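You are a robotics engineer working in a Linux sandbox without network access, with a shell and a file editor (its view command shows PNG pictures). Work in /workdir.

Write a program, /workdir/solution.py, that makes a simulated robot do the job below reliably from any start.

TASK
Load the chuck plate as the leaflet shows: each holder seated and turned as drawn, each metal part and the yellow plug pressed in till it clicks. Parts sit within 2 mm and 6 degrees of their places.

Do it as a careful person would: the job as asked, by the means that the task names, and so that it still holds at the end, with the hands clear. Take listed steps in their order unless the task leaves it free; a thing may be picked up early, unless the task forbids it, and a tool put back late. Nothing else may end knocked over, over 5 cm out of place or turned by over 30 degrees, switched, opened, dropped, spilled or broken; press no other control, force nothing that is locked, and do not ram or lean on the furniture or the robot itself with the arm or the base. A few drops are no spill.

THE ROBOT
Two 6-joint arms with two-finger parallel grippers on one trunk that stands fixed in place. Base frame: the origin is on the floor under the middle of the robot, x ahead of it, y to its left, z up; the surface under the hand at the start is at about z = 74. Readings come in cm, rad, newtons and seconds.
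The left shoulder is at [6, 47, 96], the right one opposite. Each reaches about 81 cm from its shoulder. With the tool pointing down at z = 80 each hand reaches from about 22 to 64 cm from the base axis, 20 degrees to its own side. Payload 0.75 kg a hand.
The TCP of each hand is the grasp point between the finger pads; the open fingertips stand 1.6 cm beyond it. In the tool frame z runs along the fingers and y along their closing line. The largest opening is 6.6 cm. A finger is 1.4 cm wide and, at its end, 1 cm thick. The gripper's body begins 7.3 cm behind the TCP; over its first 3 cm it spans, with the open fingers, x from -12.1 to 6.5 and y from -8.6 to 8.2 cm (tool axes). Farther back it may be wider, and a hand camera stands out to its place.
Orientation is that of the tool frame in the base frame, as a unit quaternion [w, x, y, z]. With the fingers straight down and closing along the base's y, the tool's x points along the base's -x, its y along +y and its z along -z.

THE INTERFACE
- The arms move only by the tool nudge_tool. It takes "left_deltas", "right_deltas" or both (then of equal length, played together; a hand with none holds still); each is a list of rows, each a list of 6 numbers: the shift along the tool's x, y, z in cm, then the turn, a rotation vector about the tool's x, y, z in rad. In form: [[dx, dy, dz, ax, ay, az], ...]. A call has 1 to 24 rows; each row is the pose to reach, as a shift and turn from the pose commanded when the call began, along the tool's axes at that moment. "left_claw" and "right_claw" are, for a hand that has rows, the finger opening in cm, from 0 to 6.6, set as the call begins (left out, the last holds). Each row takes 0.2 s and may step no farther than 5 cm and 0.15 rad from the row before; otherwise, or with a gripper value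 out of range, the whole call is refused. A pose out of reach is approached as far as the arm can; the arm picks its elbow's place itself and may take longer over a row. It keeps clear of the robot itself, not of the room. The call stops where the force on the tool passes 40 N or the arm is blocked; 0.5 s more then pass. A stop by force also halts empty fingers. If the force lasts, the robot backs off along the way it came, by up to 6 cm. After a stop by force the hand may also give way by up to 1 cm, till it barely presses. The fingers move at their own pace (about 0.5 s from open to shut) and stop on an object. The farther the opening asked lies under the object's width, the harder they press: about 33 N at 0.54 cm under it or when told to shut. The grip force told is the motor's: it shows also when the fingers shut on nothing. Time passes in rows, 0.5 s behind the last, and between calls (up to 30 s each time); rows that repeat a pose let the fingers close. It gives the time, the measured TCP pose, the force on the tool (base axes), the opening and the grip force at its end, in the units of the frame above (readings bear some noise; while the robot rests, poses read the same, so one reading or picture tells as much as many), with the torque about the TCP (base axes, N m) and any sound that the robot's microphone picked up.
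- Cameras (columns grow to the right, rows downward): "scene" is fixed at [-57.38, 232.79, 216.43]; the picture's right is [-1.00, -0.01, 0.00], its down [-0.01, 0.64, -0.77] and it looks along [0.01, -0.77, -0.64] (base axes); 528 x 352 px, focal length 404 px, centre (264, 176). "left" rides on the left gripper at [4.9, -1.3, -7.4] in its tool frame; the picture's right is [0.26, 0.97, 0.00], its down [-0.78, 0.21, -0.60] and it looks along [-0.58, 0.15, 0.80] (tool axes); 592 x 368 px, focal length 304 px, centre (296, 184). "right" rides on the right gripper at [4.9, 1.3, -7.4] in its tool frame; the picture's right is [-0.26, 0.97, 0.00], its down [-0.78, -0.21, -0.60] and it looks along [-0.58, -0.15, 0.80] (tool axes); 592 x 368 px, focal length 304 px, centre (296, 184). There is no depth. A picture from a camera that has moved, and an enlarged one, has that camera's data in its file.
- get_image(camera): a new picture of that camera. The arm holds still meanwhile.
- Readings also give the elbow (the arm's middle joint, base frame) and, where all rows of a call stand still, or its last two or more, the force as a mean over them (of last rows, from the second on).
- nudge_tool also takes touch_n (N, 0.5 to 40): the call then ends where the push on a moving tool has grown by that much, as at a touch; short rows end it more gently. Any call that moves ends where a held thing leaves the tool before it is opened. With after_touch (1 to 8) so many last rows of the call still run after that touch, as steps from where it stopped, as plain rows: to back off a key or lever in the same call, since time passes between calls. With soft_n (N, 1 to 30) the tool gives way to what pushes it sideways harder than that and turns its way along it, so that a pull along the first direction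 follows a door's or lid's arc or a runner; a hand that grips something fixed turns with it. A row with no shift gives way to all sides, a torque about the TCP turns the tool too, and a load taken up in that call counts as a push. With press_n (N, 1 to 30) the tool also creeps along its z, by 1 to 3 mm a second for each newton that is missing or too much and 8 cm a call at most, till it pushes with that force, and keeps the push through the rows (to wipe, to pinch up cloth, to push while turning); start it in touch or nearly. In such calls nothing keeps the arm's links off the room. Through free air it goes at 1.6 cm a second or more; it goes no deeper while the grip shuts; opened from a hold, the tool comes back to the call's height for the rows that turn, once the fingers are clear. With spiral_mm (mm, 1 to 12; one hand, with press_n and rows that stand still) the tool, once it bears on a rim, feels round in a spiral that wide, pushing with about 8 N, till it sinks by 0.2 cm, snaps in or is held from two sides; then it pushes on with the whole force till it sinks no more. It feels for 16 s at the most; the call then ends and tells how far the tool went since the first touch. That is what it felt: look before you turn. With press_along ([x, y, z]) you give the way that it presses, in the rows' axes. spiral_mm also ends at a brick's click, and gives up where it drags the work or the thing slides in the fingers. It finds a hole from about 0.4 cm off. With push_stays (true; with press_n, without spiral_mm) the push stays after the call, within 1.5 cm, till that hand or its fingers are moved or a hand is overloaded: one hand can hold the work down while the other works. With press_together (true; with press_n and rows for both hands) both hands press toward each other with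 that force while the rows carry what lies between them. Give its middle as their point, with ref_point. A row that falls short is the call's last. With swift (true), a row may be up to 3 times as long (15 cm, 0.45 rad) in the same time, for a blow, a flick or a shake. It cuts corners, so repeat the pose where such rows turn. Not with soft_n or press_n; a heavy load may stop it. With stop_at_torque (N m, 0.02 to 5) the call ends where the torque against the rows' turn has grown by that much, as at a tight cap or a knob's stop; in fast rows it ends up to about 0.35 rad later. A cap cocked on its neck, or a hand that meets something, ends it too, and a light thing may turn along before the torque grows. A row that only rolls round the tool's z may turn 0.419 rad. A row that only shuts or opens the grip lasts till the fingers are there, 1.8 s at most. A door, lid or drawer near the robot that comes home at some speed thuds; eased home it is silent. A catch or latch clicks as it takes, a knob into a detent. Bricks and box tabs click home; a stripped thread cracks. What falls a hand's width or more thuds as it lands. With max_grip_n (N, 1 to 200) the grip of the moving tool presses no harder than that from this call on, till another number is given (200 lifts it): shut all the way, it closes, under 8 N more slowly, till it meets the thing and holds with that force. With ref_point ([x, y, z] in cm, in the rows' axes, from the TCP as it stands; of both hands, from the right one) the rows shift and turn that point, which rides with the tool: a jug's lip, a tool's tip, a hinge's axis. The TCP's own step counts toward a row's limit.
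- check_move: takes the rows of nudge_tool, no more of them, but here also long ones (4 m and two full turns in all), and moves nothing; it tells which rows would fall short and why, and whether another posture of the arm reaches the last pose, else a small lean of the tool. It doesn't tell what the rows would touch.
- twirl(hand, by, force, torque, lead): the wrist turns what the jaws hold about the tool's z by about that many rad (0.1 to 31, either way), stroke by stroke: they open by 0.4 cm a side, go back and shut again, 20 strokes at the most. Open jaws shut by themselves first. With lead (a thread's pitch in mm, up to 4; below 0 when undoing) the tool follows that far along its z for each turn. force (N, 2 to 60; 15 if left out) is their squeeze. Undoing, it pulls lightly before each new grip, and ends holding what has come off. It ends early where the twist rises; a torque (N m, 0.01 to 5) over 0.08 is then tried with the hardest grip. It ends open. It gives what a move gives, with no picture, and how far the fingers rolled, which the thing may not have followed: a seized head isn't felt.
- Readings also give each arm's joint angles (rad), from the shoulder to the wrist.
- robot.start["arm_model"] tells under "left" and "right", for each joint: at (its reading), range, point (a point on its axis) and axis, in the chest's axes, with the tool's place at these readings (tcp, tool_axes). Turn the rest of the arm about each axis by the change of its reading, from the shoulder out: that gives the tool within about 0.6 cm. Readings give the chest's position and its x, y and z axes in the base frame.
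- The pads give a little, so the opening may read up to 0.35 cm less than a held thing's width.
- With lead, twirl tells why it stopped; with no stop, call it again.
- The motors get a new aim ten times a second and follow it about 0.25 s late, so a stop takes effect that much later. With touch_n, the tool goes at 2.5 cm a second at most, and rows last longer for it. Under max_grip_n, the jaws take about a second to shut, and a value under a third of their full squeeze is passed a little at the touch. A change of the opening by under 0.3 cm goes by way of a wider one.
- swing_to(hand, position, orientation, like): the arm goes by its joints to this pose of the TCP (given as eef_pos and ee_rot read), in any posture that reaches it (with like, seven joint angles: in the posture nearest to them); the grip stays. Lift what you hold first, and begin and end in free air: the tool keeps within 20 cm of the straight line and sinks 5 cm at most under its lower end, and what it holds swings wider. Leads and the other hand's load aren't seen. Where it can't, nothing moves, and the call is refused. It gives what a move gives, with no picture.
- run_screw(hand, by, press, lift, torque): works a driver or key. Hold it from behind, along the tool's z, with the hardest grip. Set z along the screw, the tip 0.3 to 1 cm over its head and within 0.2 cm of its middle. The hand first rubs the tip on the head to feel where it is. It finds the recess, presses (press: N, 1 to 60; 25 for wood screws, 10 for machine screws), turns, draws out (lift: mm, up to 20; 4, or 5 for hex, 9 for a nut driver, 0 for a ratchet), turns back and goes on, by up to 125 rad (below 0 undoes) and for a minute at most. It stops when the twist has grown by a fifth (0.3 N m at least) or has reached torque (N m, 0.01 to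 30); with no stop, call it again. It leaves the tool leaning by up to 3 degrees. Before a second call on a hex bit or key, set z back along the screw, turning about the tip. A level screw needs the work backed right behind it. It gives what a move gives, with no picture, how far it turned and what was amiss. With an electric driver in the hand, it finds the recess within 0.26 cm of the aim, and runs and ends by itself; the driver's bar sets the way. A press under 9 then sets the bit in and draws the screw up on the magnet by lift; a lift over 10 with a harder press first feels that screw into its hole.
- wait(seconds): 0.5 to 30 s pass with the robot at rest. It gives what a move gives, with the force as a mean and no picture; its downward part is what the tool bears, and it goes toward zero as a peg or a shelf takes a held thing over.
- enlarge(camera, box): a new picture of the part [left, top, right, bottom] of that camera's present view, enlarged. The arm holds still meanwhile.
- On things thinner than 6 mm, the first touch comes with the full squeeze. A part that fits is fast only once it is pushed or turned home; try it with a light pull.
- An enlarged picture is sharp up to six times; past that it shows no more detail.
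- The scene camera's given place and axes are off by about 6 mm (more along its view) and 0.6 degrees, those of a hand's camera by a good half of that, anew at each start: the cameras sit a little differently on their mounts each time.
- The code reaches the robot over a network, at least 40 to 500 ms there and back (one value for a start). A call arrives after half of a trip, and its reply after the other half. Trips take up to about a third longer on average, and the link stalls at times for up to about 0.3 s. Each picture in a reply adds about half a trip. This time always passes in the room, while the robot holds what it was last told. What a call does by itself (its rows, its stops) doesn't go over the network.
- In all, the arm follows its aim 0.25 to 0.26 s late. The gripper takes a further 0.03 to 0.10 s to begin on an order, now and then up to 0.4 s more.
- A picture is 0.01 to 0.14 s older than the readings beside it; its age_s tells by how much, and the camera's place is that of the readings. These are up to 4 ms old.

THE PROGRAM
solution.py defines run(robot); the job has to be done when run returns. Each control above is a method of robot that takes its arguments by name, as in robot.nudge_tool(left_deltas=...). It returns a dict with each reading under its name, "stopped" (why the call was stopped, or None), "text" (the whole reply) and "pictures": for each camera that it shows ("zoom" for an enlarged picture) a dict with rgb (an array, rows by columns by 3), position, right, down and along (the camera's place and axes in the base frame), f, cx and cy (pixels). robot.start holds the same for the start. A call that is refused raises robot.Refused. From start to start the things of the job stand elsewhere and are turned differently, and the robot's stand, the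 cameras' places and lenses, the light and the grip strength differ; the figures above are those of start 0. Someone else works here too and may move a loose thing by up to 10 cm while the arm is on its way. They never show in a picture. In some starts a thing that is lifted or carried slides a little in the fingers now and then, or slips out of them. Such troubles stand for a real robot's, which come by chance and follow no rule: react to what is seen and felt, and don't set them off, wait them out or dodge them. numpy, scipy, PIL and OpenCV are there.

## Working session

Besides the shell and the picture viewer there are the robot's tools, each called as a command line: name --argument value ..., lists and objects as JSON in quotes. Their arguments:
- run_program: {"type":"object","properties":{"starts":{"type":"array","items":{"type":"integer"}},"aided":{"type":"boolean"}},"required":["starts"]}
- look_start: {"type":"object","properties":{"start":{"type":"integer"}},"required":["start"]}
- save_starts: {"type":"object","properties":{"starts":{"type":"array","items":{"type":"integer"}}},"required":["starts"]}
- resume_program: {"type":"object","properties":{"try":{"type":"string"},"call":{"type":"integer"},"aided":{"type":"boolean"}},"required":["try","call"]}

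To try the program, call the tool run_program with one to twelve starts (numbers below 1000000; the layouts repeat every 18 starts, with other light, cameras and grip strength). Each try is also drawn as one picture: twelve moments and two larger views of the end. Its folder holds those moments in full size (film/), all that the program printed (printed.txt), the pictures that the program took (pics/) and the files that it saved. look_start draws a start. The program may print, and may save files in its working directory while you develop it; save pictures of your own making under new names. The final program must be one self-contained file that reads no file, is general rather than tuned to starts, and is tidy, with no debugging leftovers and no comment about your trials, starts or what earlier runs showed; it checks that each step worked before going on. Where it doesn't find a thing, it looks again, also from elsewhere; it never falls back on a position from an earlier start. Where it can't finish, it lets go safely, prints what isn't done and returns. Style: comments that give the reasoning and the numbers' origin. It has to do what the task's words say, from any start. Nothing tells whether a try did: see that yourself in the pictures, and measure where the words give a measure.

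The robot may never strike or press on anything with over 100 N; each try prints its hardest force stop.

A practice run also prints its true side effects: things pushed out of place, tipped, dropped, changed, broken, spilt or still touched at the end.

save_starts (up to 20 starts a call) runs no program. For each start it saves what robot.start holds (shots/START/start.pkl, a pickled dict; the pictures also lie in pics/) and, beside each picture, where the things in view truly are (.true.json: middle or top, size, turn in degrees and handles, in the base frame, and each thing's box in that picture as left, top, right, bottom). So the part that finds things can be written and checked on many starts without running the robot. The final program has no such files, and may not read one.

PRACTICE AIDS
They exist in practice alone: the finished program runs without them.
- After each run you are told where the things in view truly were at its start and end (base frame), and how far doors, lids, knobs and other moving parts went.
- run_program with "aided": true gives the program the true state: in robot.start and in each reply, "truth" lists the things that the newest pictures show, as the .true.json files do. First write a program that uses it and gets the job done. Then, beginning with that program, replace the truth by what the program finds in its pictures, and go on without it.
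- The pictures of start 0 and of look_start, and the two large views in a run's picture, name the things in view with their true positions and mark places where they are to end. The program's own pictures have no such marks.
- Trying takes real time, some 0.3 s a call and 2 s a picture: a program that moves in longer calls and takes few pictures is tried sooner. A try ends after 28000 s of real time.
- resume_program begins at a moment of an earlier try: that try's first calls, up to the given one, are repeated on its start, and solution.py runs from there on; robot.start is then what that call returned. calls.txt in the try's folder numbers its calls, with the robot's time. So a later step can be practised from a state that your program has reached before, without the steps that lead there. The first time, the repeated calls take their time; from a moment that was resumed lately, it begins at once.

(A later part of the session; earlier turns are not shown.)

```bash
cd /workdir; cat src/e_search.py src/f_cell.py
```

```text
# ----------------------------------------------------------------------------------------------
# Searching for things in shots whose cameras are tied to the board.
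# ----------------------------------------------------------------------------------------------

TABLE = Solids([box(200, 200, (TABLE_Z - 30, TABLE_Z))])
HALF_TURN = pose(axes=about(EZ, np.pi))     # every loose thing looks and fits the same after this


def grid(*spans):
    return np.array(list(itertools.product(*spans)), float)


def yaws(span=360, step=15):
    return about(EZ, np.arange(0, span, step) * DEG)


# The ways to rest on a flat face: upright, upside down, and on either side.
RESTING = np.vstack([yaws(180), yaws(180) @ about(EX, np.pi),
                     yaws() @ about(EY, np.pi / 2), yaws() @ about(EX, np.pi / 2)])
# All other ways, as when a thing leans on another.
LEANING = np.vstack([yaws(360, 20) @ about(EY, tilt * DEG) @ spin for tilt in (20, 40, 60, 80, 105)
                     for spin in yaws(180, 22.5)])


def difference(A, B):
    """The distance and the angle between two poses of a loose thing."""
    steps = step_between(A, np.array([B, B @ HALF_TURN]))
    return norm(steps[0, :3]), norm(steps[:, 3:]).min()


def gaps(points, obstacles, within=3.0):
    """The least distance of each set of points from the obstacles, which are solids with poses."""
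    least = np.full(points.shape[:-2], within)
    for solids, T in obstacles:
        least = np.minimum(least, solids.gaps(carry(inverse(T), points), within).min(-1))
    return least


class Search:
    """Looks among those edges in the shots that the known bodies do not account for."""

    def __init__(self, shots, known):
        self.shots, self.known, self.screens, self.maps = shots, known, screens_of(known), {}

    def know(self, body):
        self.known = self.known + [body]
        self.screens = screens_of(self.known)
        self.maps = {key: self.without([body], *key, layers) for key, layers in self.maps.items()}

    def edge_map(self, shot, tolerance):
        if (shot, tolerance) not in self.maps:
            self.maps[shot, tolerance] = self.without(self.known, shot, tolerance,
                                                      shot.edge_map(tolerance))
        return self.maps[shot, tolerance]

    def without(self, bodies, shot, tolerance, layers):
        """An edge map in which the bodies' own edges count for nothing."""
        whole, layers = shot.pictures[0], layers.copy()
        taken = np.zeros(layers.shape, np.uint8)
        for body in bodies:
            T, some = inverse(shot.pose) @ body.pose, shot.edges(body, self.screens)
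            seen, tangents = carry(T, body.shape.points[some]), body.shape.tangents[some] @ T[:3, :3].T
            layer = direction_of(across_edges(seen, tangents))
            for share, beside in itertools.product((-1 / 3, 0, 1 / 3), (-1, 0, 1)):
                pixels = whole.project(seen + share * body.shape.lengths[some, None] * tangents)
                column, row = np.clip(pixels.round().astype(int), 0, whole.size - 1).T
                taken[(layer + beside) % DIRECTIONS, row, column] = 1
        reach = cv2.getStructuringElement(cv2.MORPH_ELLIPSE, (2 * tolerance + 3,) * 2)
        taken = np.array([cv2.dilate(layer, reach) for layer in taken], bool)
        layers[taken] = np.minimum(layers[taken], 0)
        return layers

    def ground(self, places):
        """The points on the table, or on what is known to stand on it, below the places."""
        places = places * [1, 1, 0] + TABLE_Z * EZ
        above = places.mean(0) + 2000 * EZ
        return places + np.outer(1 - first_met(above, places, self.screens, 0), 2000 * EZ)

    def sweep(self, shape, turns, places, count, tile=8.0):
        """Tries the shape in each turn on each place; yields the best poses, spot by spot."""
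        rises = -(shape.corners @ turns[:, 2].T).min(0)
        merits = np.zeros((len(turns), len(places)), np.float32)
        tiles = np.floor(places[:, :2] / tile) @ [1000, 1]
        for shot in self.shots:
            covered = shot.covers(places + 8 * EZ, self.screens, -20) | shot.covers(places + 2 * EZ, self.screens)
            for number in np.unique(tiles[covered]):
                some = covered & (tiles == number)
                middle = places[some].mean(0)
                eyes = (shot.pose[:3, 3] - middle - 3 * EZ) @ turns
                picked, lengths = shape.sketch(eyes, 40)
                points = carry(pose(middle + np.outer(rises, EZ), turns), shape.points[picked])
                merits[:, some] += lengths[:, None] * shot.evidence(
                    self.edge_map(shot, 5), points, shape.tangents[picked] @ turns.swapaxes(1, 2),
                    places[some] - middle).sum(1)
        for _ in range(count):
            near = np.nonzero(norm((places - places[merits.max(0).argmax()])[:, :2]) < 2.5)[0]
            rivals = []
            for k in np.argsort(-merits[:, near].max(1))[:40]:
                guess = pose(places[near[merits[k, near].argmax()]] + rises[k] * EZ, turns[k])
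                if len(rivals) < 4 and all(difference(guess, T)[1] > 35 * DEG for T in rivals):
                    rivals.append(guess)
            merits[:, near] = -np.inf
            yield rivals

    def merit(self, shape, near):
        """A function that rates poses close to `near`."""
        views = []
        for shot in self.shots:
            [some], [length] = shape.sketch(carry(inverse(near), shot.pose[None, :3, 3]), 60)
            some = some[shot.covers(carry(near, shape.points[some]), self.screens)]
            if len(some) > 6:
                views.append((shot, shape.points[some], shape.tangents[some], length))
        # The mean over all edges in sight, but a few cm of them cannot make it high.
        total = 20 + sum(length * len(points) for _, points, _, length in views)
        return lambda poses, tolerance: sum((length / total * shot.evidence(
            self.edge_map(shot, tolerance), carry(poses, points),
            tangents @ poses[:, :3, :3].swapaxes(1, 2), np.zeros((1, 3))).sum((1, 2))
            for shot, points, tangents, length in views), np.zeros(len(poses)))

    def refine(self, shape, guess, spread):
        """A body at the best pose near the guess, with its merit."""
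        body = Body(shape, home_in(self.merit(shape, guess), guess, spread, 360))
        fit(self.shots, [body], {body: spread / 3}, self.screens, (3, 2, 2, 1.5))
        body.merit = self.merit(shape, body.pose)(body.pose[None], 2)[0]
        return body

    def colour(self, shape, at):
        """The median colour of a shape's faces over all shots."""
        colours, inner = [np.zeros((1, 3))], carry(at, 0.75 * shape.points[::4])
        for shot in self.shots:
            whole, seen = shot.pictures[0], inner[shot.covers(inner, self.screens)]
            column, row = whole.project(carry(inverse(shot.pose), seen)).round().astype(int).T
            colours.append(whole.rgb[row, column])
        return np.median(np.vstack(colours), axis=0)

    def gap(self, kind, at):
        return gaps(carry(at, kind.skin), self.screens + [(TABLE, pose())])

    def best_of(self, kind, guesses):
        """The thing that the guesses lead to, if its edges, colour and footing all agree."""
        shape, flat, loose = kind.shape, doubt([0.5, 0.5, 0.1], [1, 1, 8]), doubt(0.4, 7)
        bodies = [self.refine(shape, guess, flat if np.abs(guess[2, :3]).max() > 0.999 else loose)
                  for guess in guesses
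                  if self.gap(kind, guess) > -2 and kind.coloured(self.colour(shape, guess))]
        if not bodies or max(body.merit for body in bodies) < 0.12:
            return None
        # A holder looks much the same a quarter turn on, and a part upside down.
        twin = about(EZ, np.pi / 2) if kind is HOLDER else about(EX, np.pi)
        for axes, spread in ((np.eye(3), loose), (twin, loose / 9), (np.eye(3), loose)):
            best = max(bodies, key=lambda body: body.merit)
            bodies.append(self.refine(shape, best.pose @ pose(axes=axes), spread))
        best = max(bodies, key=lambda body: body.merit)
        best.kind = kind
        DEBUG(self, best)
        # True matches have a merit of 0.24 or more and about 0.75 of their edges found.
        if (best.merit > 0.2 and best.found > max(0.62 * best.seen, 30)
                and abs(self.gap(kind, best.pose)) < 0.6
                and kind.coloured(self.colour(shape, best.pose))):
            return best

    def busy_spots(self, places, count):
        """The places above which most edges are left unexplained."""
        points, total, views = places + 4 * EZ, 0, 1
        for shot in self.shots:
            whole = shot.pictures[0]
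            busy = cv2.blur((self.edge_map(shot, 2) > 0.35).mean(0), (25, 25)).clip(0)
            pixels = whole.project(carry(inverse(shot.pose), points)).round().astype(int)
            column, row = np.clip(pixels, 0, whole.size - 1).T
            covered = shot.covers(points, self.screens)
            total, views = total + covered * np.sqrt(busy[row, column]), views + covered
        merits = total / views * (gaps(points[:, None], self.screens) > 2)
        for _ in range(count):
            spot = places[merits.argmax()]
            merits[norm((places - spot)[:, :2]) < 5] = -1
            yield spot

    def things(self, wanted, places):
        """Finds as many as it can of the wanted things, a list of kinds: first at rest, then leaning."""
        wanted, found = list(wanted), []

        def gather(turns, places, tries):
            for kind in sorted(set(wanted), key=KINDS.index):
                for guesses in self.sweep(kind.shape, turns, places, tries):
                    body = self.best_of(kind, guesses)
                    if body:
                        self.know(body)
                        found.append(body)
                        wanted.remove(kind)
                    if kind not in wanted:
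                        break

        gather(RESTING, self.ground(places), 10)
        steps = np.arange(-3, 3.1)
        for spot in self.busy_spots(places, 6) if wanted else ():
            gather(np.vstack([RESTING, LEANING]),
                   grid(spot[0] + steps, spot[1] + steps, [TABLE_Z, 0, 1.5, 3, 4.9]), 1)
        return found

    def leaflet(self, shape):
        """The leaflet's stand behind the board, or None."""
        places = grid(np.arange(22, 50.0), np.arange(-30, 31.0), [TABLE_Z])
        guesses = self.sweep(shape, about(EZ, np.arange(-40, 41, 2) * DEG), places, 3)
        best = max((self.refine(shape, rivals[0], doubt([0.7, 0.7, 0.05], [0.3, 0.3, 1.5]))
                    for rivals in guesses), key=lambda body: body.merit)
        DEBUG(self, best)
        return best if best.found > max(0.5 * best.seen, 50) else None

def DEBUG(*a): pass
def NOTE(*a): pass
# ----------------------------------------------------------------------------------------------
# The cell: what stands where, moves that keep clear of it, and pictures tied to the board.
# ----------------------------------------------------------------------------------------------

# In the base frame: the trunk; and what is kept out of until it has been looked at, namely the
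# layer in which the tallest thing could stand and the back of the table, where leaflets stand.
TRUNK = Solids([box((-20, 17), 62, (0, 97))])
UNSEEN_LAYER = Solids([box(200, 200, (70, BOARD_HEIGHT + 11))])
UNSEEN_BACK = Solids([box((64, 200), 200, (70, BOARD_HEIGHT + 27))])
PARKED = np.array([0, -0.35, 1.85, 0, 1.6, 0])     # the hand high and close to its own shoulder


class Stuck(Exception):
    """A step could not be done as planned."""


def eased(count):
    return (1 - np.cos(np.arange(1, count + 1) * np.pi / count)) / 2


class Cell:
    def __init__(self, robot):
        self.robot = robot
        self.arms = [Arm(robot, side) for side in ('left', 'right')]
        self.board = Body(board_shape(), pose())
        self.leaflet = None
        self.things = []
        self.surveyed = False

    def other(self, arm):
        return self.arms[arm is self.arms[0]]

    def standing(self, but=()):
        """The bodies on the table."""
        held = [arm.load for arm in self.arms]
        return [body for body in [self.board, self.leaflet] + self.things
                if body is not None and body not in but and body not in held]

    def obstacles(self, arm, but=(), with_other_arm=True):
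        found = [(TABLE, pose()), (TRUNK, arm.base)] + screens_of(self.standing(but))
        found += [(UNSEEN_LAYER, arm.base)] * (not self.surveyed)
        found += [(UNSEEN_BACK, arm.base)] * (self.leaflet is None)
        other = self.other(arm)
        if with_other_arm:
            found += other.parts()
            if other.load:
                found.append((other.load.shape.solids, other.tool @ other.in_hand))
        return found

    def room(self, arm, postures):
        """How clear the arm and its load are of everything, in each of the postures."""
        points = list(arm.skin(postures, arm.opening))
        if arm.load:
            points.append(carry(arm.tool_at(postures) @ arm.in_hand, arm.load.kind.skin))
        return gaps(np.concatenate(points, -2), self.obstacles(arm))

    # -- moving --------------------------------------------------------------------------------

    def follow(self, arm, postures, rest=0, **options):
        """Runs through the postures, one a row, and stands for `rest` rows at the end."""
        parts = np.array_split(postures, -(-len(postures) // (24 - rest)))
        for part in parts:
            reply = arm.nudge(part, rest * (part is parts[-1]), **options)
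            if reply['stopped']:
                break
        return reply

    def route(self, arm, goal):
        """Waypoints in joint space: straight there if that is clear, else up, over and down."""
        start, best = arm.posture, (-np.inf, None)
        for lifts in sorted(itertools.product((0, 0.12, 0.25, 0.4, 0.6), repeat=2), key=sum):
            # Leaning back at the shoulder lifts the hand at any reach; the wrist keeps its aim.
            tops = [np.clip(q + lift * np.array([0, -1, 0, 0, 1, 0]), np.minimum(JOINTS_LOW, q),
                            np.maximum(JOINTS_HIGH, q)) for q, lift in zip((start, goal), lifts)]
            way = [start, *tops, goal]
            path = np.vstack([np.linspace(a, b, 2 + int(np.abs(b - a) @ [30, 30, 25, 8, 10, 6]))
                              for a, b in zip(way, way[1:])])
            room, places = self.room(arm, path), arm.tool_at(path)[:, :3, 3]
            # In flight the arm may be 2 cm off its way; near the ends it is slow and true.
            needed = np.minimum(2.5, np.minimum(*(0.7 * room[k] + 0.2 * norm(places - places[k])
                                                  for k in (0, -1))) - 0.1)
            best = max(best, ((room - needed).min(), way), key=lambda pair: pair[0])
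            if best[0] >= 0:
                break
        if best[0] < -1:
            raise Stuck(f'no clear way for the {arm.side} arm')
        return best[1]

    def travel(self, arm, goal, **options):
        way = self.route(arm, goal)
        for a, b in zip(way, way[1:]):
            tools = arm.tool_at(np.linspace(a, b, 12))
            steps = np.abs(step_between(tools[:-1], tools[1:]))
            # Rows may be 5 cm and 0.15 rad long; easing makes the middle ones pi/2 times the mean.
            count = 11 * np.pi / 2 * max(norm(steps[:, :3]).max() / (3.0 if arm.load else 4.0),
                                         norm(steps[:, 3:]).max() / 0.12)
            if count > 0.3:
                reply = self.follow(arm, a + np.outer(eased(int(count) + 2), b - a), **options)
                if reply['stopped']:
                    raise Stuck(f'the {arm.side} arm was stopped on its way: {reply["stopped"]}')

    def glide(self, arm, target, pace=1.2, rest=0, **options):
        """Moves the tool along a straight line, by at most `pace` cm a row."""
        step = step_between(arm.tool, target)
        count = int(np.pi / 2 * max(norm(step[:3]) / pace, norm(step[3:]) / 0.1)) + 1
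        postures = arm.posture_for(stepped(arm.tool, np.outer(eased(count), step)))
        if np.isnan(postures).any():
            raise Stuck(f'out of the {arm.side} arm\'s reach')
        return self.follow(arm, postures, rest, **options)

    # -- looking -------------------------------------------------------------------------------

    def shoot(self, arm):
        picture = self.robot.get_image(camera=arm.side)['pictures'][arm.side]
        return Shot(arm, picture, self.other(arm))

    def enlarge(self, arm, shot, points):
        """Adds an enlargement that holds the points, unless it would gain little."""
        whole = shot.pictures[0]
        pixels = np.clip(whole.project(carry(inverse(shot.pose), points)), 0, whole.size)
        share = max((np.ptp(pixels, axis=0) + 16) / whole.size)
        if share < 0.75:
            size = whole.size * max(share, 1 / 5)
            corner = np.clip((pixels.min(0) + pixels.max(0) - size) / 2, 0, whole.size - size)
            reply = self.robot.enlarge(camera=arm.side, box=np.r_[corner, corner + size].round().tolist())
            shot.pictures.append(Picture(reply['pictures']['zoom']))

    def board_merit(self, shot, count=160):
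        """A function that rates poses of the board in the shot, from edges that show at present."""
        shape = self.board.shape
        some = shot.edges(self.board, screens_of(self.standing([self.board])))
        if len(some) < 30:
            return None
        some = RANDOM.choice(some, count, p=shape.lengths[some] / shape.lengths[some].sum())
        return lambda poses, tolerance: shot.evidence(
            shot.edge_map(tolerance), carry(poses, shape.points[some]),
            shape.tangents[some] @ np.swapaxes(poses[:, :3, :3], 1, 2), np.zeros((1, 3))).mean((1, 2))

    def register(self, arm, shot, least=25):
        """Finds where the camera truly was, from the board's edges, and teaches that to the arm."""
        expected, prior = shot.pose, shot.covariance
        screens = screens_of(self.standing([self.board]))
        for widening in (0, 2, 12):
            shot.pose = expected
            merit = self.board_merit(shot) if widening else True
            if merit is None:
                break
            if widening:
                shot.pose = home_in(lambda cameras, tolerance: merit(expected @ inverse(cameras), tolerance),
                                    expected, widening * prior)
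            elif np.trace(prior[3:, 3:]) > (0.8 * DEG) ** 2:
                continue                            # too unsure for the fit's reach of 5 pixels
            fit([shot], [self.board], {shot: prior * (1 + widening)}, screens)
            NOTE('reg', arm.side, widening, self.board.found / self.board.seen, self.board.seen, step_between(expected, shot.pose))
            if self.board.found > max(0.6 * self.board.seen, least):
                # The shapes' own small errors set a floor under what one picture can tell.
                arm.learn(shot.pose, shot.measured + doubt(0.03, 0.06))
                shot.covariance = shot.covariance + doubt(0.01, 0.02)
                if not self.other(arm).taught:
                    self.other(arm).guess = arm.base
                return True
        shot.pose, shot.covariance = expected, prior
        return False

    def refit(self, body, shots, spread):
        """Draws a body onto its edges near where it was last seen; tells whether they are there."""
        before, others = body.pose, self.standing([body])
        for widening in (0, 4, 25):
            if widening:
                merit = Search(shots, others).merit(body.shape, before)
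                body.pose = home_in(merit, before, widening * spread)
            fit(shots, [body], {body: spread}, screens_of(others))
            NOTE('refit', body.kind.name, widening, body.found / body.seen, body.seen, step_between(before, body.pose))
            if body.found > max(0.6 * body.seen, 6):
                return True
        body.pose = before
        return False

    def look(self, arm, focus=None):
        """A shot whose camera is tied to the board; it also shows anew how the load sits."""
        shot = self.shoot(arm)
        if focus is not None:
            self.enlarge(arm, shot, focus)
        if arm.load:
            load, axes = arm.load, arm.tool[:3, :3]
            load.pose = shot.pose @ arm.held
            # Between flat pads a thing can slide and swivel, but hardly move in any other way.
            shot.saw_load = self.refit(load, [shot], doubt([0.2, 0.1, 0.2], [0.7, 2.5, 0.7], axes))
            arm.held = inverse(shot.pose) @ load.pose
            shot.fingers.append((load.shape.solids, arm.held))
            shot.maps = {}
        shot.registered = self.register(arm, shot)
        if arm.load:
            arm.load.pose = shot.pose @ arm.held
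        return shot

    def viewpoint(self, arm, points, distances, earlier=(), but=(), steepness=(30, 85), keep_off=()):
        """A clear posture from which the camera sees most of the points, and from a new side.

        `earlier` lists the places of earlier cameras, each with which of the points it saw.
        """
        count, lens = 6000, Picture(self.robot.start['pictures'][arm.side])
        aims = points[RANDOM.integers(len(points), size=count)] / 2 + points.mean(0) / 2
        sights = about(EZ, RANDOM.uniform(-np.pi, np.pi, count)) @ about(
            EY, np.pi / 2 + RANDOM.uniform(*steepness, count) * DEG)
        # The aim lies in the upper half of the picture, which the fingers leave free.
        axes = (sights @ about(EZ, RANDOM.uniform(-np.pi, np.pi, count))
                @ about(EX, -RANDOM.uniform(5, 22, count) * DEG))
        cameras = pose(aims - sights[:, :, 2] * RANDOM.uniform(*distances, (count, 1)), axes)
        postures = arm.posture_for(cameras @ inverse(arm.eye))
        usable = leeway(postures) > 0.05
        cameras, postures = cameras[usable], postures[usable]

        seen = carry(inverse(cameras), points)
        fingers = [(FINGER_SOLIDS, inverse(arm.eye) @ T) for T in finger_frames(arm.opening)]
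        worth = (lens.holds(lens.project(seen), 15) & (seen[..., 2] > 5)
                 & (first_met(np.zeros(3), seen.reshape(-1, 3), fingers, 0.3) >= 1).reshape(seen.shape[:2]))
        worth = worth * np.minimum(1, np.mean(distances) / norm(seen)) ** 2
        for eye, saw in earlier:
            likeness = (unit(cameras[:, None, :3, 3] - points) * unit(eye - points)).sum(-1)
            worth = worth * np.where(saw, 0.6 * np.minimum(np.arccos(likeness.clip(-1, 1)), 1), 1)
        thrift = 1 / (1 + 0.08 * norm(postures - arm.posture))
        screens = screens_of(self.standing(but)) + self.other(arm).parts()
        best = 0, None
        for k in np.argsort(-worth.sum(1) * thrift)[:400]:
            if worth[k].sum() * thrift[k] <= 1.03 * best[0]:
                break
            merit = thrift[k] * worth[k] @ (first_met(cameras[k, :3, 3], points, screens) >= 1)
            if merit > best[0] and self.room(arm, postures[k]) > 2.5 and gaps(
                    np.vstack(arm.skin(postures[k], arm.opening)), keep_off) > 2.5:
                best = merit, postures[k]
        return best

    # -- the first looks -----------------------------------------------------------------------

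    def find_board(self):
        """Looks down on the table from several places until the board has been found."""
        shape = self.board.shape
        for arm, y in zip(self.arms * 3, (10, -10, 25, -25, 0, -40)):
            self.travel(self.other(arm), PARKED)
            tool = pose([27, y, 110 - BOARD_HEIGHT], about(EY, np.pi + 5 * DEG))
            self.travel(arm, arm.posture_for(tool))
            shot, base = self.shoot(arm), arm.guess
            # The board is tried at every cm and every 3 degrees; the tolerance of 5 pixels takes
            # up these steps and the camera's tilt.
            some = shape.showing(np.array([-3.0, 0, 45]))
            some = RANDOM.choice(some, 200, p=shape.lengths[some] / shape.lengths[some].sum())
            shifts = np.array(list(itertools.product(np.arange(25, 56.0), np.arange(-35, 36.0), [0])))
            guesses = []
            for axes in about(EZ, np.arange(0, 360, 3) * DEG):
                merits = shot.evidence(shot.edge_map(5), shape.points[some] @ axes.T,
                                       shape.tangents[some] @ axes.T, shifts).mean(0)
                guesses.append((merits.max(), pose(shifts[merits.argmax()], axes)))
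            for _, guess in sorted(guesses, key=lambda pair: -pair[0])[:4]:
                arm.guess = inverse(guess) @ base
                shot.pose, shot.covariance = arm.camera()
                shot.others = []
                if self.register(arm, shot, least=150):
                    return shot
            arm.guess = base
        raise Stuck('the board with the chuck plate was not found')

    def survey(self, points, shots, count):
        """Adds shots, from whichever arm sees more that is new, until the points are well covered."""
        earlier = []
        for shot in shots:
            earlier.append(self.coverage(shot, points))
        for number in range(count):
            arm = self.arms[2 * number // count]
            self.travel(self.other(arm), PARKED)
            merit, posture = self.viewpoint(arm, points, (28, 42), earlier, steepness=(45, 88))
            self.travel(arm, posture)
            shots.append(self.look(arm))
            earlier.append(self.coverage(shots[-1], points))

    def coverage(self, shot, points):
        seen, whole = carry(inverse(shot.pose), points), shot.pictures[0]
        return shot.pose[:3, 3], (whole.holds(whole.project(seen), 15) & (norm(seen) < 55)
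                                  & shot.sees(points, screens_of(self.standing())))
```

```bash
cd /workdir; cat src/g_plan.py dev/log.py dev/y0.py dev/y1.py; cat runs/011_start1/trace.txt | tail -60; cat runs/011_start1/calls.txt | tail -40; ls runs/011_start1
```

```text
# ----------------------------------------------------------------------------------------------
# Planning.  One grasp has to suit both the place where a thing is taken and that where it is put.
# If none does, because the thing lies on its side or on the other arm's half of the table, it is
# set down on the way and gripped anew.
# ----------------------------------------------------------------------------------------------

BACK_OFF, LIFT = 6.0, 6.0   # the open hand comes and goes along its fingers, a load straight up


def opening_for(width):
    return np.minimum(OPEN, width + 2.2)


class Plan:
    """The cheapest way to bring a thing to one of the goals, as a list of legs.

    Each leg is an arm, the number of a grasp, and the pose to which it brings the thing.  A table
    holds the cost of each grasp of each arm at each site: the start, the goals, the stopovers.  It
    begins with reach and lean alone; the slow test for clearance is added to the most promising
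    entries until the best way passes through none but tested ones.
    """

    LEG = 4.0               # the cost of a leg, in the units of `strain` and `crowding`

    def __init__(self, cell, thing, goals, banned=(), direct=False):
        self.arms, self.kind, self.banned = cell.arms, thing.kind, banned
        self.obstacles = [cell.obstacles(arm, [thing], with_other_arm=False) for arm in cell.arms]
        self.sites, self.ends = np.array([thing.pose, *goals]), 1 + len(goals)
        self.costs = self.strain(self.sites)
        self.tested = np.zeros(self.costs.shape, bool)
        self.cost, self.legs = self.cheapest()
        if self.cost > 2.5 * self.LEG and not direct:
            sites, risks = self.stopovers(cell.standing([thing]))
            costs = self.strain(sites) + risks[:, None]
            self.sites, self.costs = np.vstack([self.sites, sites]), np.vstack([self.costs, costs])
            self.tested = np.vstack([self.tested, np.zeros(costs.shape, bool)])
            self.cost, self.legs = self.cheapest()

    def stopovers(self, standing):
        """Poses in which the thing could be set down, and what speaks against each."""
        kind, obstacles = self.kind, screens_of(standing)
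        spots = grid(np.arange(BOARD_X[0] + 3, BOARD_X[1] - 2, 3), np.arange(BOARD_Y[0] + 3, BOARD_Y[1] - 2, 3), [0])
        turns = yaws(360, 20)
        # A holder would topple off its spigot, so it goes into the rack or lies down.
        ways = [turns @ about(axis, np.pi / 2) for axis in (EX, EY) if kind is not PLUG]
        turns = np.vstack(ways + [turns] * (kind is not HOLDER))
        rises = -(kind.shape.corners @ turns[:, 2].T).min(0)
        spots = spots[gaps(spots[:, None] + np.outer([3.1, 4.5, 7], EZ), obstacles) > 2.9]
        sites = pose(spots[:, None] + np.outer(rises, EZ), turns).reshape(-1, 4, 4)
        points = carry(sites, kind.skin[::3])
        on_board = ((points[..., :2] > [BOARD_X[0], BOARD_Y[0]])
                    & (points[..., :2] < [BOARD_X[1], BOARD_Y[1]])).all((1, 2))
        points[..., 2] = np.maximum(points[..., 2], 1.55)       # the board itself is no obstacle
        sites = sites[on_board & (gaps(points, obstacles, 1.5) >= 1.5)]
        risks = np.full(len(sites), 0.5)
        if kind is HOLDER:
            racked = pose(np.array(RACK_HOLES)[:, None] + 0.56 * EZ, yaws(360, 20)).reshape(-1, 4, 4)
            racked = racked[gaps(carry(racked, kind.skin), obstacles[1:]) > 1.0]
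            sites, risks = np.vstack([sites, racked]), np.r_[risks, np.zeros(len(racked))]
        return sites, risks

    def strain(self, sites):
        """The cost of each grasp for its lean and reach: a row for each site, the arms side by side."""
        tools = sites[:, None] @ self.kind.grasps
        lean = np.arccos(np.clip(-tools[..., 2, 2], -1, 1))
        # Ruling out at once what would put the palm through the table saves most of the work.
        floor = (self.kind.shape.corners @ sites[:, 2, :3].T).min(0) + sites[:, 2, 3]
        usable = lean < 75 * DEG
        lowest = (tools[usable][:, 2] @ np.c_[np.vstack(PALM), np.ones(32)].T).min(-1)
        usable[usable] = lowest > np.minimum(floor, 0)[np.nonzero(usable)[0]] - 0.2
        costs = np.full((2, *lean.shape), np.inf, np.float32)
        for arm, table in zip(self.arms, costs):
            spare = leeway(arm.posture_for(tools[usable]))
            table[usable] = np.where(spare > 0, (lean[usable] / (40 * DEG)) ** 2
                                     + 1.5 * np.exp(-spare.clip(0) / 0.12), np.inf)
        return np.hstack(costs + self.kind.drawbacks)

    def crowding(self, number, sites, grasps):
        """The cost of an arm's grasps for what is near the hand as it comes, grips and lifts."""
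        arm, obstacles = self.arms[number], self.obstacles[number]
        tools = self.sites[sites] @ self.kind.grasps[grasps]
        postures = arm.posture_for(np.stack(
            [drawn_back(tools, share * BACK_OFF) for share in (0, 0.3, 0.6, 1)]
            + [raised(tools, share * LIFT) for share in (0.5, 1)], 1))
        usable = (leeway(postures).min(1) > -0.03) & (np.ptp(postures, axis=1).max(1) < 0.9)
        for other, T in self.banned:
            usable &= (other is not arm) | (norm(step_between(tools, T) * [1, 1, 1, 3, 3, 3]) > 1.5)
        costs, widths = np.full(len(tools), np.inf), self.kind.widths[grasps]
        loose = [obstacle for obstacle in obstacles if obstacle[0] in LOOSE_SOLIDS]
        for width in np.unique(widths[usable]):
            some = usable & (widths == width)
            fingers, rest = arm.skin(postures[some], opening_for(width))
            rest, beside, under = (gaps(points, near).min(1).clip(0.01) for points, near in (
                (rest, obstacles), (fingers, loose), (fingers, obstacles)))
            # The fingers may come within millimetres of what is fixed, or what they fit a part to.
            beside[(sites[some] > 0) & (sites[some] < self.ends)] = 3
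            costs[some] = np.where((rest > 0.6) & (under > 0.12),
                                   1.5 / rest ** 2 + 0.4 / beside ** 2 + 0.06 / under ** 2, np.inf)
        return costs

    def cheapest(self):
        count, rows = len(self.kind.grasps), np.arange(len(self.sites))
        for _ in range(150):
            # The least costs from the start to each site and grasp, and from each to a goal.
            to_site = np.where(rows == 0, 0, np.inf).astype(np.float32)
            from_site = np.where((rows > 0) & (rows < self.ends), 0, np.inf).astype(np.float32)
            for _ in range(3):
                to_grasp = (to_site[:, None] + self.costs).min(0) + self.LEG
                from_grasp = (from_site[:, None] + self.costs).min(0) + self.LEG
                to_site = np.minimum(to_site, (to_grasp + self.costs).min(1))
                from_site = np.minimum(from_site, (from_grasp + self.costs).min(1))
            if np.isinf(from_site[0]):
                break
            site, legs, entries = 0, [], []
            while from_site[site] > 0:
                column = (from_grasp + self.costs[site]).argmin()
                entries.append((site, column))
                site = (from_site + self.costs[:, column]).argmin()
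                entries.append((site, column))
                legs.append((self.arms[column // count], column % count, self.sites[site]))
            if all(self.tested[entry] for entry in entries):
                return from_site[0], legs
            through = self.costs + np.minimum(to_site[:, None] + from_grasp, from_site[:, None] + to_grasp)
            through[self.tested] = np.inf
            through[:self.ends] -= self.LEG         # a flaw at an end rules out most ways at once
            through[tuple(zip(*entries))] -= 100
            sites, columns = np.divmod(np.argpartition(through, 40, None)[:40], 2 * count)
            for number in (0, 1):
                some = (columns // count == number) & np.isfinite(through[sites, columns])
                if some.any():
                    self.costs[sites[some], columns[some]] += self.crowding(
                        number, sites[some], columns[some] % count)
            self.tested[sites, columns] = True
        return np.inf, []


LOOSE_SOLIDS = [kind.shape.solids for kind in KINDS]

# What the leaflet shows: which part goes into the holder in which chuck, how far that holder is
# turned, and the chuck for the plug.
LOADING = {1: (SLIT_BLOCK, 0), 2: (COMB, np.pi / 2), 4: (PUNCH, 0)}
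PLUG_CHUCK = 3
SLOT_FLOOR, HOLDER_SEAT, PLUG_SEAT = 2.6, 0.6, 0.32     # heights in the holder, and over a chuck


def holder_goal(chuck):
    return pose(CHUCKS[chuck] + HOLDER_SEAT * EZ, about(EZ, LOADING[chuck][1]))


def part_goal(kind, holder_pose):
    return holder_pose @ pose((SLOT_FLOOR + kind.foot) * EZ)


def alike(kind, goal):
    """All poses in which a thing fills its goal."""
    return goal @ pose(axes=yaws(360, 30 if kind is PLUG else 180))


import pickle, time, os
LOG=[]; PICS=[]; FLOG=open('trace.txt','w',buffering=1)
np.set_printoptions(precision=2,suppress=True,linewidth=200)
def fmt(a):
    if isinstance(a,np.ndarray) and a.shape==(6,): return '[%.2f %.2f %.2f|%.1f %.1f %.1f]'%(*a[:3],*(a[3:]/DEG))
    if isinstance(a,(float,np.floating)): return '%.2f'%a
    return str(a)
def NOTE(*a): print('#%d'%len(LOG),*map(fmt,a),file=FLOG)
class Tap:
    """wraps the robot, logging everything"""
    def __init__(s,robot,start=None): s.r=robot; s.start=start or robot.start; s.Refused=robot.Refused
    def __getattr__(s,name):
        f=getattr(s.r,name)
        def g(**k):
            r=f(**k); LOG.append((name,k,{a:b for a,b in r.items() if a!='pictures'})); s.last=r
            extra={a:b for a,b in k.items() if 'deltas' not in a}
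            if name=='nudge_tool':
                side='left' if 'left_deltas' in k else 'right'
                other=[l for l in r['text'].split('\n') if not l.startswith(('left_','right_','chest','clock'))]
                if other or set(extra)-{side+'_claw'}: NOTE('  nudge',extra,'t%.0f'%r['clock'],'F',r[side+'_contact_force'],'w',r[side+'_gripper_width'],' '.join(other)[:400])
            return r
        return g
def dump(extra=None): pickle.dump((LOG,extra),open('log.pkl','wb'))
def shotdata(s): return dict(pose=s.pose,cov=s.covariance,pics=[dict(rgb=p.rgb,f=p.focal,cx=p.centre[0]+.5,cy=p.centre[1]+.5) for p in s.pictures],fingers=[T for _,T in s.fingers],others=[T for _,T in s.others],reg=getattr(s,'registered',True))
def draw(tag,shot,bodies):
    for n,p in enumerate(shot.pictures):
        im=np.ascontiguousarray((255*(p.rgb[:,:,::-1]/255.)**0.8).astype(np.uint8)); keep=shot.fingers; shot.fingers=keep[:2]
        for b,c in zip(bodies,itertools.cycle([(0,0,255),(0,255,0),(255,0,255),(255,255,0),(0,255,255),(255,128,0)])):
            some=shot.edges(b,screens_of([o for o in bodies if o is not b]))
            for u,v in p.project(carry(inverse(shot.pose)@b.pose,b.shape.points[some])):
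                if 0<=u<im.shape[1]-1 and 0<=v<im.shape[0]-1: im[int(v+.5),int(u+.5)]=c
        shot.fingers=keep; cv2.imwrite('v%03d_%s%d.jpg'%(len(LOG),tag,n),cv2.rotate(im,cv2.ROTATE_180),[cv2.IMWRITE_JPEG_QUALITY,95])
ARMKEYS='guess errors spread lead q read opening force held taught'.split()
def checkpoint(cell,name):
    NOTE('CHECKPOINT',name)
    pickle.dump(dict(start=cell.robot.start,calls=len(LOG),arms=[({k:getattr(a,k) for k in ARMKEYS},a.load and cell.things.index(a.load)) for a in cell.arms],leaflet=cell.leaflet and cell.leaflet.pose,things=[(b.kind.name,b.pose) for b in cell.things]),open(f'cp_{name}.pkl','wb'))
def restore(robot,path):
    D=pickle.load(open(path,'rb')); cell=Cell(Tap(robot,D['start'])); KN={k.name:k for k in KINDS}; LOG.extend([None]*D['calls'])
    cell.things=[Body(KN[n].shape,p,KN[n]) for n,p in D['things']]; cell.leaflet=Body(leaflet_shape(),D['leaflet']); cell.surveyed=True
    for a,(d,l) in zip(cell.arms,D['arms']): a.__dict__.update(d); a.load=None if l is None else cell.things[l]
    return cell
def stocktake(cell):
    shots=[cell.find_board()]
    cell.survey(grid(np.arange(-10,36,4.0),np.arange(-48,42,4.0),[2.0]),shots,12)
    S=Search(shots,[cell.board]); cell.leaflet=S.leaflet(leaflet_shape()); S.know(cell.leaflet)
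    cell.things=S.things([k for k in KINDS for _ in range(k.count)],grid(np.arange(-12,37.),np.arange(-50,42.),[0])); cell.surveyed=True
    NOTE('found',[(b.kind.name,b.pose[:3,3].round(1)) for b in cell.things]); checkpoint(cell,'survey')
def see(cell,arm,tag,focus=None):
    s=cell.look(arm,focus); return s
def pick(cell,arm,thing,G,width):
    op=opening_for(width); NOTE('PICK',thing.kind.name,arm.side,width,'lean',np.arccos(-(thing.pose@G)[2,2])/DEG)
    cell.travel(cell.other(arm),PARKED)
    cell.travel(arm,arm.posture_for(drawn_back(thing.pose@G,BACK_OFF)),claw=op)
    for back in (3.5,0,0):
        s=cell.look(arm); cell.refit(thing,[s],doubt(.15,1)); draw('pick',s,[thing,cell.board]); NOTE('tool err',step_between(pose(),inverse(thing.pose@G)@arm.tool))
        cell.glide(arm,drawn_back(thing.pose@G,back),pace=.8)
    arm.nudge(arm.posture[None],3,claw=0); NOTE('closed',arm.opening)
    arm.load=thing; arm.held=inverse(arm.tool@arm.eye)@thing.pose
    cell.glide(arm,raised(arm.tool,LIFT),pace=.8); NOTE('lifted',arm.opening,arm.force)
    s=cell.look(arm); draw('lift',s,[thing,cell.board]); NOTE('in hand',step_between(inverse(G),arm.in_hand))
def watch(cell,arm,site):
    other=cell.other(arm); pts=carry(site,box(2.5,2.5,(-4,3)))
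    _,q=cell.viewpoint(other,pts,(25,45),steepness=(10,45),keep_off=arm.parts()); cell.travel(other,q); return other,pts
def hover(cell,arm,site,h):
    cell.travel(arm,arm.posture_for(raised(site,LIFT+.5)@inverse(arm.in_hand)))
    cell.look(arm)
    for k in range(3):
        cell.glide(arm,raised(site,h)@inverse(arm.in_hand),pace=.8); s=cell.look(arm); NOTE('hover err',step_between(raised(site,h),arm.load.pose))
    draw('hover',s,[arm.load]+cell.standing())
def measure(cell,arm,site,tag):
    other=cell.other(arm); pts=carry(site,box(2.5,2.5,(-5,4))); s=cell.shoot(other); cell.enlarge(other,s,pts); th=arm.load
    s.others=s.others+[(th.shape.solids,th.pose)]; cell.register(other,s); s.others.pop()
    b=Body(th.shape,arm.tool@arm.in_hand,th.kind); cell.refit(b,[s],doubt(.2,1)); NOTE('WATCH',tag,step_between(site,b.pose),'own',step_between(site,arm.tool@arm.in_hand),'eye',unit(s.pose[:3,3]-site[:3,3]))
    draw('w'+tag,s,[b]+[o for o in cell.standing() if o is not th])
def release(cell,arm,site,width):
    arm.nudge(arm.posture[None],3,claw=opening_for(width)); th=arm.load; th.pose=site; arm.load=None
    cell.glide(arm,drawn_back(arm.tool,BACK_OFF),pace=.8); s=cell.look(arm); cell.refit(th,[s],doubt(.1,1)); NOTE('RESTS',step_between(site,th.pose)); draw('rest',s,cell.standing())
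def run(robot):
    cell=Cell(Tap(robot))
    try:
        stocktake(cell); H=[b for b in cell.things if b.kind is HOLDER]; C=[1,2,4]
        while H:
            PL={(h,c):Plan(cell,h,alike(HOLDER,holder_goal(c)),direct=True) for h in H for c in C}
            perm=min((list(zip(H,p)) for p in itertools.permutations(C)),key=lambda ps:sum(min(PL[x].cost,14) for x in ps))
            h,c=min(perm,key=lambda x:PL[x].cost); H.remove(h); C.remove(c); [(arm,g,site)]=PL[h,c].legs
            pick(cell,arm,h,HOLDER.grasps[g],HOLDER.widths[g]); hover(cell,arm,site,5.2)
            watch(cell,arm,site); measure(cell,arm,site,'hover'); checkpoint(cell,f'hover{c}')
            for z in (3,1,0,-.3):
                cell.glide(arm,raised(site,z)@inverse(arm.in_hand),pace=.5); NOTE('down',z,step_between(site,arm.tool@arm.in_hand),arm.force)
            measure(cell,arm,site,'down'); arm.nudge(arm.posture[None],8,press_n=15); NOTE('pressed',step_between(site,arm.tool@arm.in_hand),arm.force); measure(cell,arm,site,'press')
            release(cell,arm,site,HOLDER.widths[g])
        checkpoint(cell,'holders')
    finally: dump()
#63 hover err [-0.07 0.16 0.20|0.2 -0.5 0.3]
#64   nudge {} t201 F [-4.6, 7.2, -1.3] w 4.98 left joints allow a turn about the tool's z of: [4.014, -1.92]
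#65 refit holder 0 0.89 69.11 [0.00 0.00 -0.00|0.0 0.0 0.0]
#65 reg left 0 0.81 150.41 [-0.01 -0.01 -0.03|-0.1 -0.1 -0.1]
#65 hover err [-0.12 0.17 -0.25|0.4 0.0 0.3]
#66   nudge {} t202 F [-1.0, 1.8, -10.5] w 4.98 left joints allow a turn about the tool's z of: [4.014, -1.92]
#67 refit holder 0 0.88 69.26 [-0.01 -0.00 0.00|-0.0 0.1 -0.0]
#67 reg left 0 0.79 154.94 [-0.02 0.01 -0.01|0.0 -0.0 0.1]
#67 hover err [-0.02 -0.13 -0.07|-0.4 0.1 -0.3]
#68   nudge {} t208 F [-9.3, -5.8, 0.4] w 6.61 right joints allow a turn about the tool's z of: [3.491, -2.443]
#70 reg right 0 0.80 408.26 [-0.00 -0.02 0.11|0.0 -0.4 -0.0]
#70 refit holder 0 0.63 46.03 [-0.04 -0.21 0.19|1.0 -0.3 -0.4]
#70 WATCH hover [-0.05 -0.35 5.31|0.7 -0.2 -0.7] own [-0.01 -0.14 5.13|-0.4 0.1 -0.4] eye [-0.04 -0.78  0.62]
#70 CHECKPOINT hover2
#71   nudge {} t210 F [1.7, -1.2, 1.7] w 4.98 left joints allow a turn about the tool's z of: [4.014, -1.92]
#71 down 3 [-0.02 -0.14 2.99|-0.4 0.0 -0.1] [ 1.63 -1.29  1.7 ]
#72   nudge {} t212 F [-1.0, 3.2, 0.9] w 4.98 left joints allow a turn about the tool's z of: [4.014, -1.92]
#72 down 1 [0.12 -0.03 0.91|0.0 -0.1 0.2] [-0.83  3.25  0.9 ]
#73   nudge {} t213 F [0.7, -2.7, 5.0] w 4.98 left joints allow a turn about the tool's z of: [4.189, -1.92]
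#73 down 0 [0.12 -0.10 -0.04|0.2 -0.0 0.0] [ 0.56 -2.73  5.  ]
#74   nudge {} t214 F [7.0, -10.8, 0.6] w 4.98 left joints allow a turn about the tool's z of: [4.189, -1.92]
#74 down -0.30 [0.12 -0.09 -0.02|-0.3 -0.4 0.0] [  6.43 -11.15   0.6 ]
#76 reg right 0 0.61 378.49 [0.04 -0.04 0.04|0.2 -0.1 0.1]
#76 refit holder 0 0.87 26.77 [-0.11 -0.26 0.00|-0.8 0.2 0.2]
#76 WATCH down [0.01 -0.35 -0.02|-1.1 -0.3 0.2] own [0.12 -0.09 -0.02|-0.3 -0.4 0.0] eye [-0.04 -0.78  0.62]
#77   nudge {'press_n': 15} t217 F [-7.2, 7.3, 14.3] w 4.99 left joints allow a turn about the tool's z of: [4.189, -1.92]
#77 pressed [0.25 -0.12 -0.21|-0.5 -0.7 -0.1] [-6.81  7.67 14.3 ]
#79 reg right 0 0.61 371.75 [0.02 -0.03 0.03|0.2 -0.1 0.0]
#79 refit holder 0 0.58 23.36 [-0.03 -0.04 0.01|0.5 1.0 0.6]
#79 refit holder 4 0.90 27.99 [-0.25 -0.41 0.28|-0.5 0.4 0.3]
#79 WATCH press [0.00 -0.53 0.07|-1.1 -0.3 0.2] own [0.25 -0.12 -0.21|-0.5 -0.7 -0.1] eye [-0.04 -0.78  0.62]
#80   nudge {'left_claw': 6.6} t219 F [-0.6, -1.2, 4.0] w 6.60 left joints allow a turn about the tool's z of: [4.189, -1.92]
#81   nudge {} t222 F [1.7, -2.0, -6.5] w 6.60 left joints allow a turn about the tool's z of: [4.189, -1.92]
#82 reg left 0 0.85 223.05 [-0.05 0.01 -0.03|-0.1 -0.1 0.0]
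#82 refit holder 0 0.88 70.37 [0.06 -0.06 -0.04|-0.0 -0.3 0.1]
#82 RESTS [0.06 -0.06 -0.04|-0.0 -0.3 0.1]
#82 PICK holder left 4.96 lean 19.98
#83   nudge {} t227 F [8.0, 1.3, 3.8] w 6.61 right joints allow a turn about the tool's z of: [2.967, -2.967]
#84   nudge {'left_claw': 6.6} t229 F [2.0, -4.2, -6.2] w 6.60 left joints allow a turn about the tool's z of: [4.014, -1.92]
#85   nudge {'left_claw': 6.6} t234 F [-19.3, 9.2, -1.2] w 6.60 left joints allow a turn about the tool's z of: [4.887, -1.047]
#86 reg left 0 0.81 166.63 [-0.16 -0.07 -0.22|0.2 0.0 -0.2]
#86 refit holder 0 0.94 53.98 [-0.08 -0.07 -0.07|-0.0 1.0 0.2]
#86 tool err [-0.22 0.28 -5.54|-0.3 -0.0 0.3]
#87   nudge {} t236 F [-18.4, 9.9, 1.7] w 6.60 left joints allow a turn about the tool's z of: [4.887, -1.047]
#88 reg left 0 0.74 121.11 [-0.04 -0.02 -0.04|0.0 -0.1 -0.1]
#88 refit holder 0 0.90 56.23 [-0.01 0.01 -0.00|0.5 -0.0 -0.2]
#88 tool err [-0.23 0.01 -3.20|-0.2 0.5 -0.4]
#89   nudge {} t238 F [-14.4, 7.9, 2.4] w 6.60 left joints allow a turn about the tool's z of: [4.887, -1.047]
#90 reg left 0 0.67 63.94 [-0.04 0.02 0.04|-0.1 -0.1 -0.0]
#90 refit holder 0 0.82 55.43 [0.11 0.03 0.00|0.6 -1.5 -0.2]
#90 tool err [0.06 -0.01 0.38|-1.7 0.9 -1.0]
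#91   nudge {} t239 F [24.9, -12.7, -3.4] w 6.59 left joints allow a turn about the tool's z of: [4.887, -1.047]
#92   nudge {'left_claw': 0.0} t240 F [17.2, -9.3, 2.0] w 4.99 left joints allow a turn about the tool's z of: [4.887, -1.047]
#92 closed 4.99
#93   nudge {} t242 F [6.4, -3.1, 0.4] w 4.99 left joints allow a turn about the tool's z of: [4.887, -1.047] stops so far: 1, the hardest at 40 N stopped in row 8 (left hand): the force on the tool passed its limit at 40 N (the readings are from after the stop); the commanded pose is now the measured one
#93 lifted 4.99 [ 6.23 -3.43  0.4 ]
#94 refit holder 0 0.86 55.33 [-0.02 -0.07 0.02|-0.4 0.5 0.1]
#94 reg left 0 0.63 59.76 [-0.03 -0.01 0.00|-0.0 -0.1 -0.0]
#94 in hand [0.02 -0.02 -0.52|-0.6 0.5 -0.2]
#95   nudge {} t244 F [1.7, -0.9, 1.0] w 4.99 left joints allow a turn about the tool's z of: [4.887, -1.047] stops so far: 2, the hardest at 40 N stopped in row 4 (left hand): the force on the tool passed its limit at 40 N (the readings are from after the stop); the commanded pose is now the measured one
56 189.8 s nudge_tool
57 192.8 s nudge_tool
58 192.8 s get_image
59 194.7 s nudge_tool
60 198.8 s nudge_tool
61 198.9 s get_image
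62 200.2 s nudge_tool
63 200.3 s get_image
64 201.3 s nudge_tool
65 201.4 s get_image
66 202.3 s nudge_tool
67 202.4 s get_image
68 207.6 s nudge_tool
69 207.7 s get_image
70 207.8 s enlarge
71 210.2 s nudge_tool
72 212.2 s nudge_tool
73 213.3 s nudge_tool
74 214.1 s nudge_tool
75 214.2 s get_image
76 214.3 s enlarge
77 216.9 s nudge_tool
78 216.9 s get_image
79 217.0 s enlarge
80 219.2 s nudge_tool
81 222.2 s nudge_tool
82 222.3 s get_image
83 227.2 s nudge_tool
84 228.6 s nudge_tool
85 233.8 s nudge_tool
86 233.8 s get_image
87 235.6 s nudge_tool
88 235.7 s get_image
89 237.8 s nudge_tool
90 237.8 s get_image
91 238.8 s nudge_tool
92 240.2 s nudge_tool
93 242.3 s nudge_tool
94 242.4 s get_image
95 244.1 s nudge_tool
calls.txt
cp_hover2.pkl
cp_survey.pkl
film
film.png
log.pkl
pics
printed.txt
solution.py
trace.txt
v050_pick0.jpg
v052_pick0.jpg
v054_pick0.jpg
v058_lift0.jpg
v067_hover0.jpg
v070_whover0.jpg
v070_whover1.jpg
v076_wdown0.jpg
v076_wdown1.jpg
v079_wpress0.jpg
v079_wpress1.jpg
v082_rest0.jpg
v086_pick0.jpg
v088_pick0.jpg
v090_pick0.jpg
v094_lift0.jpg
```

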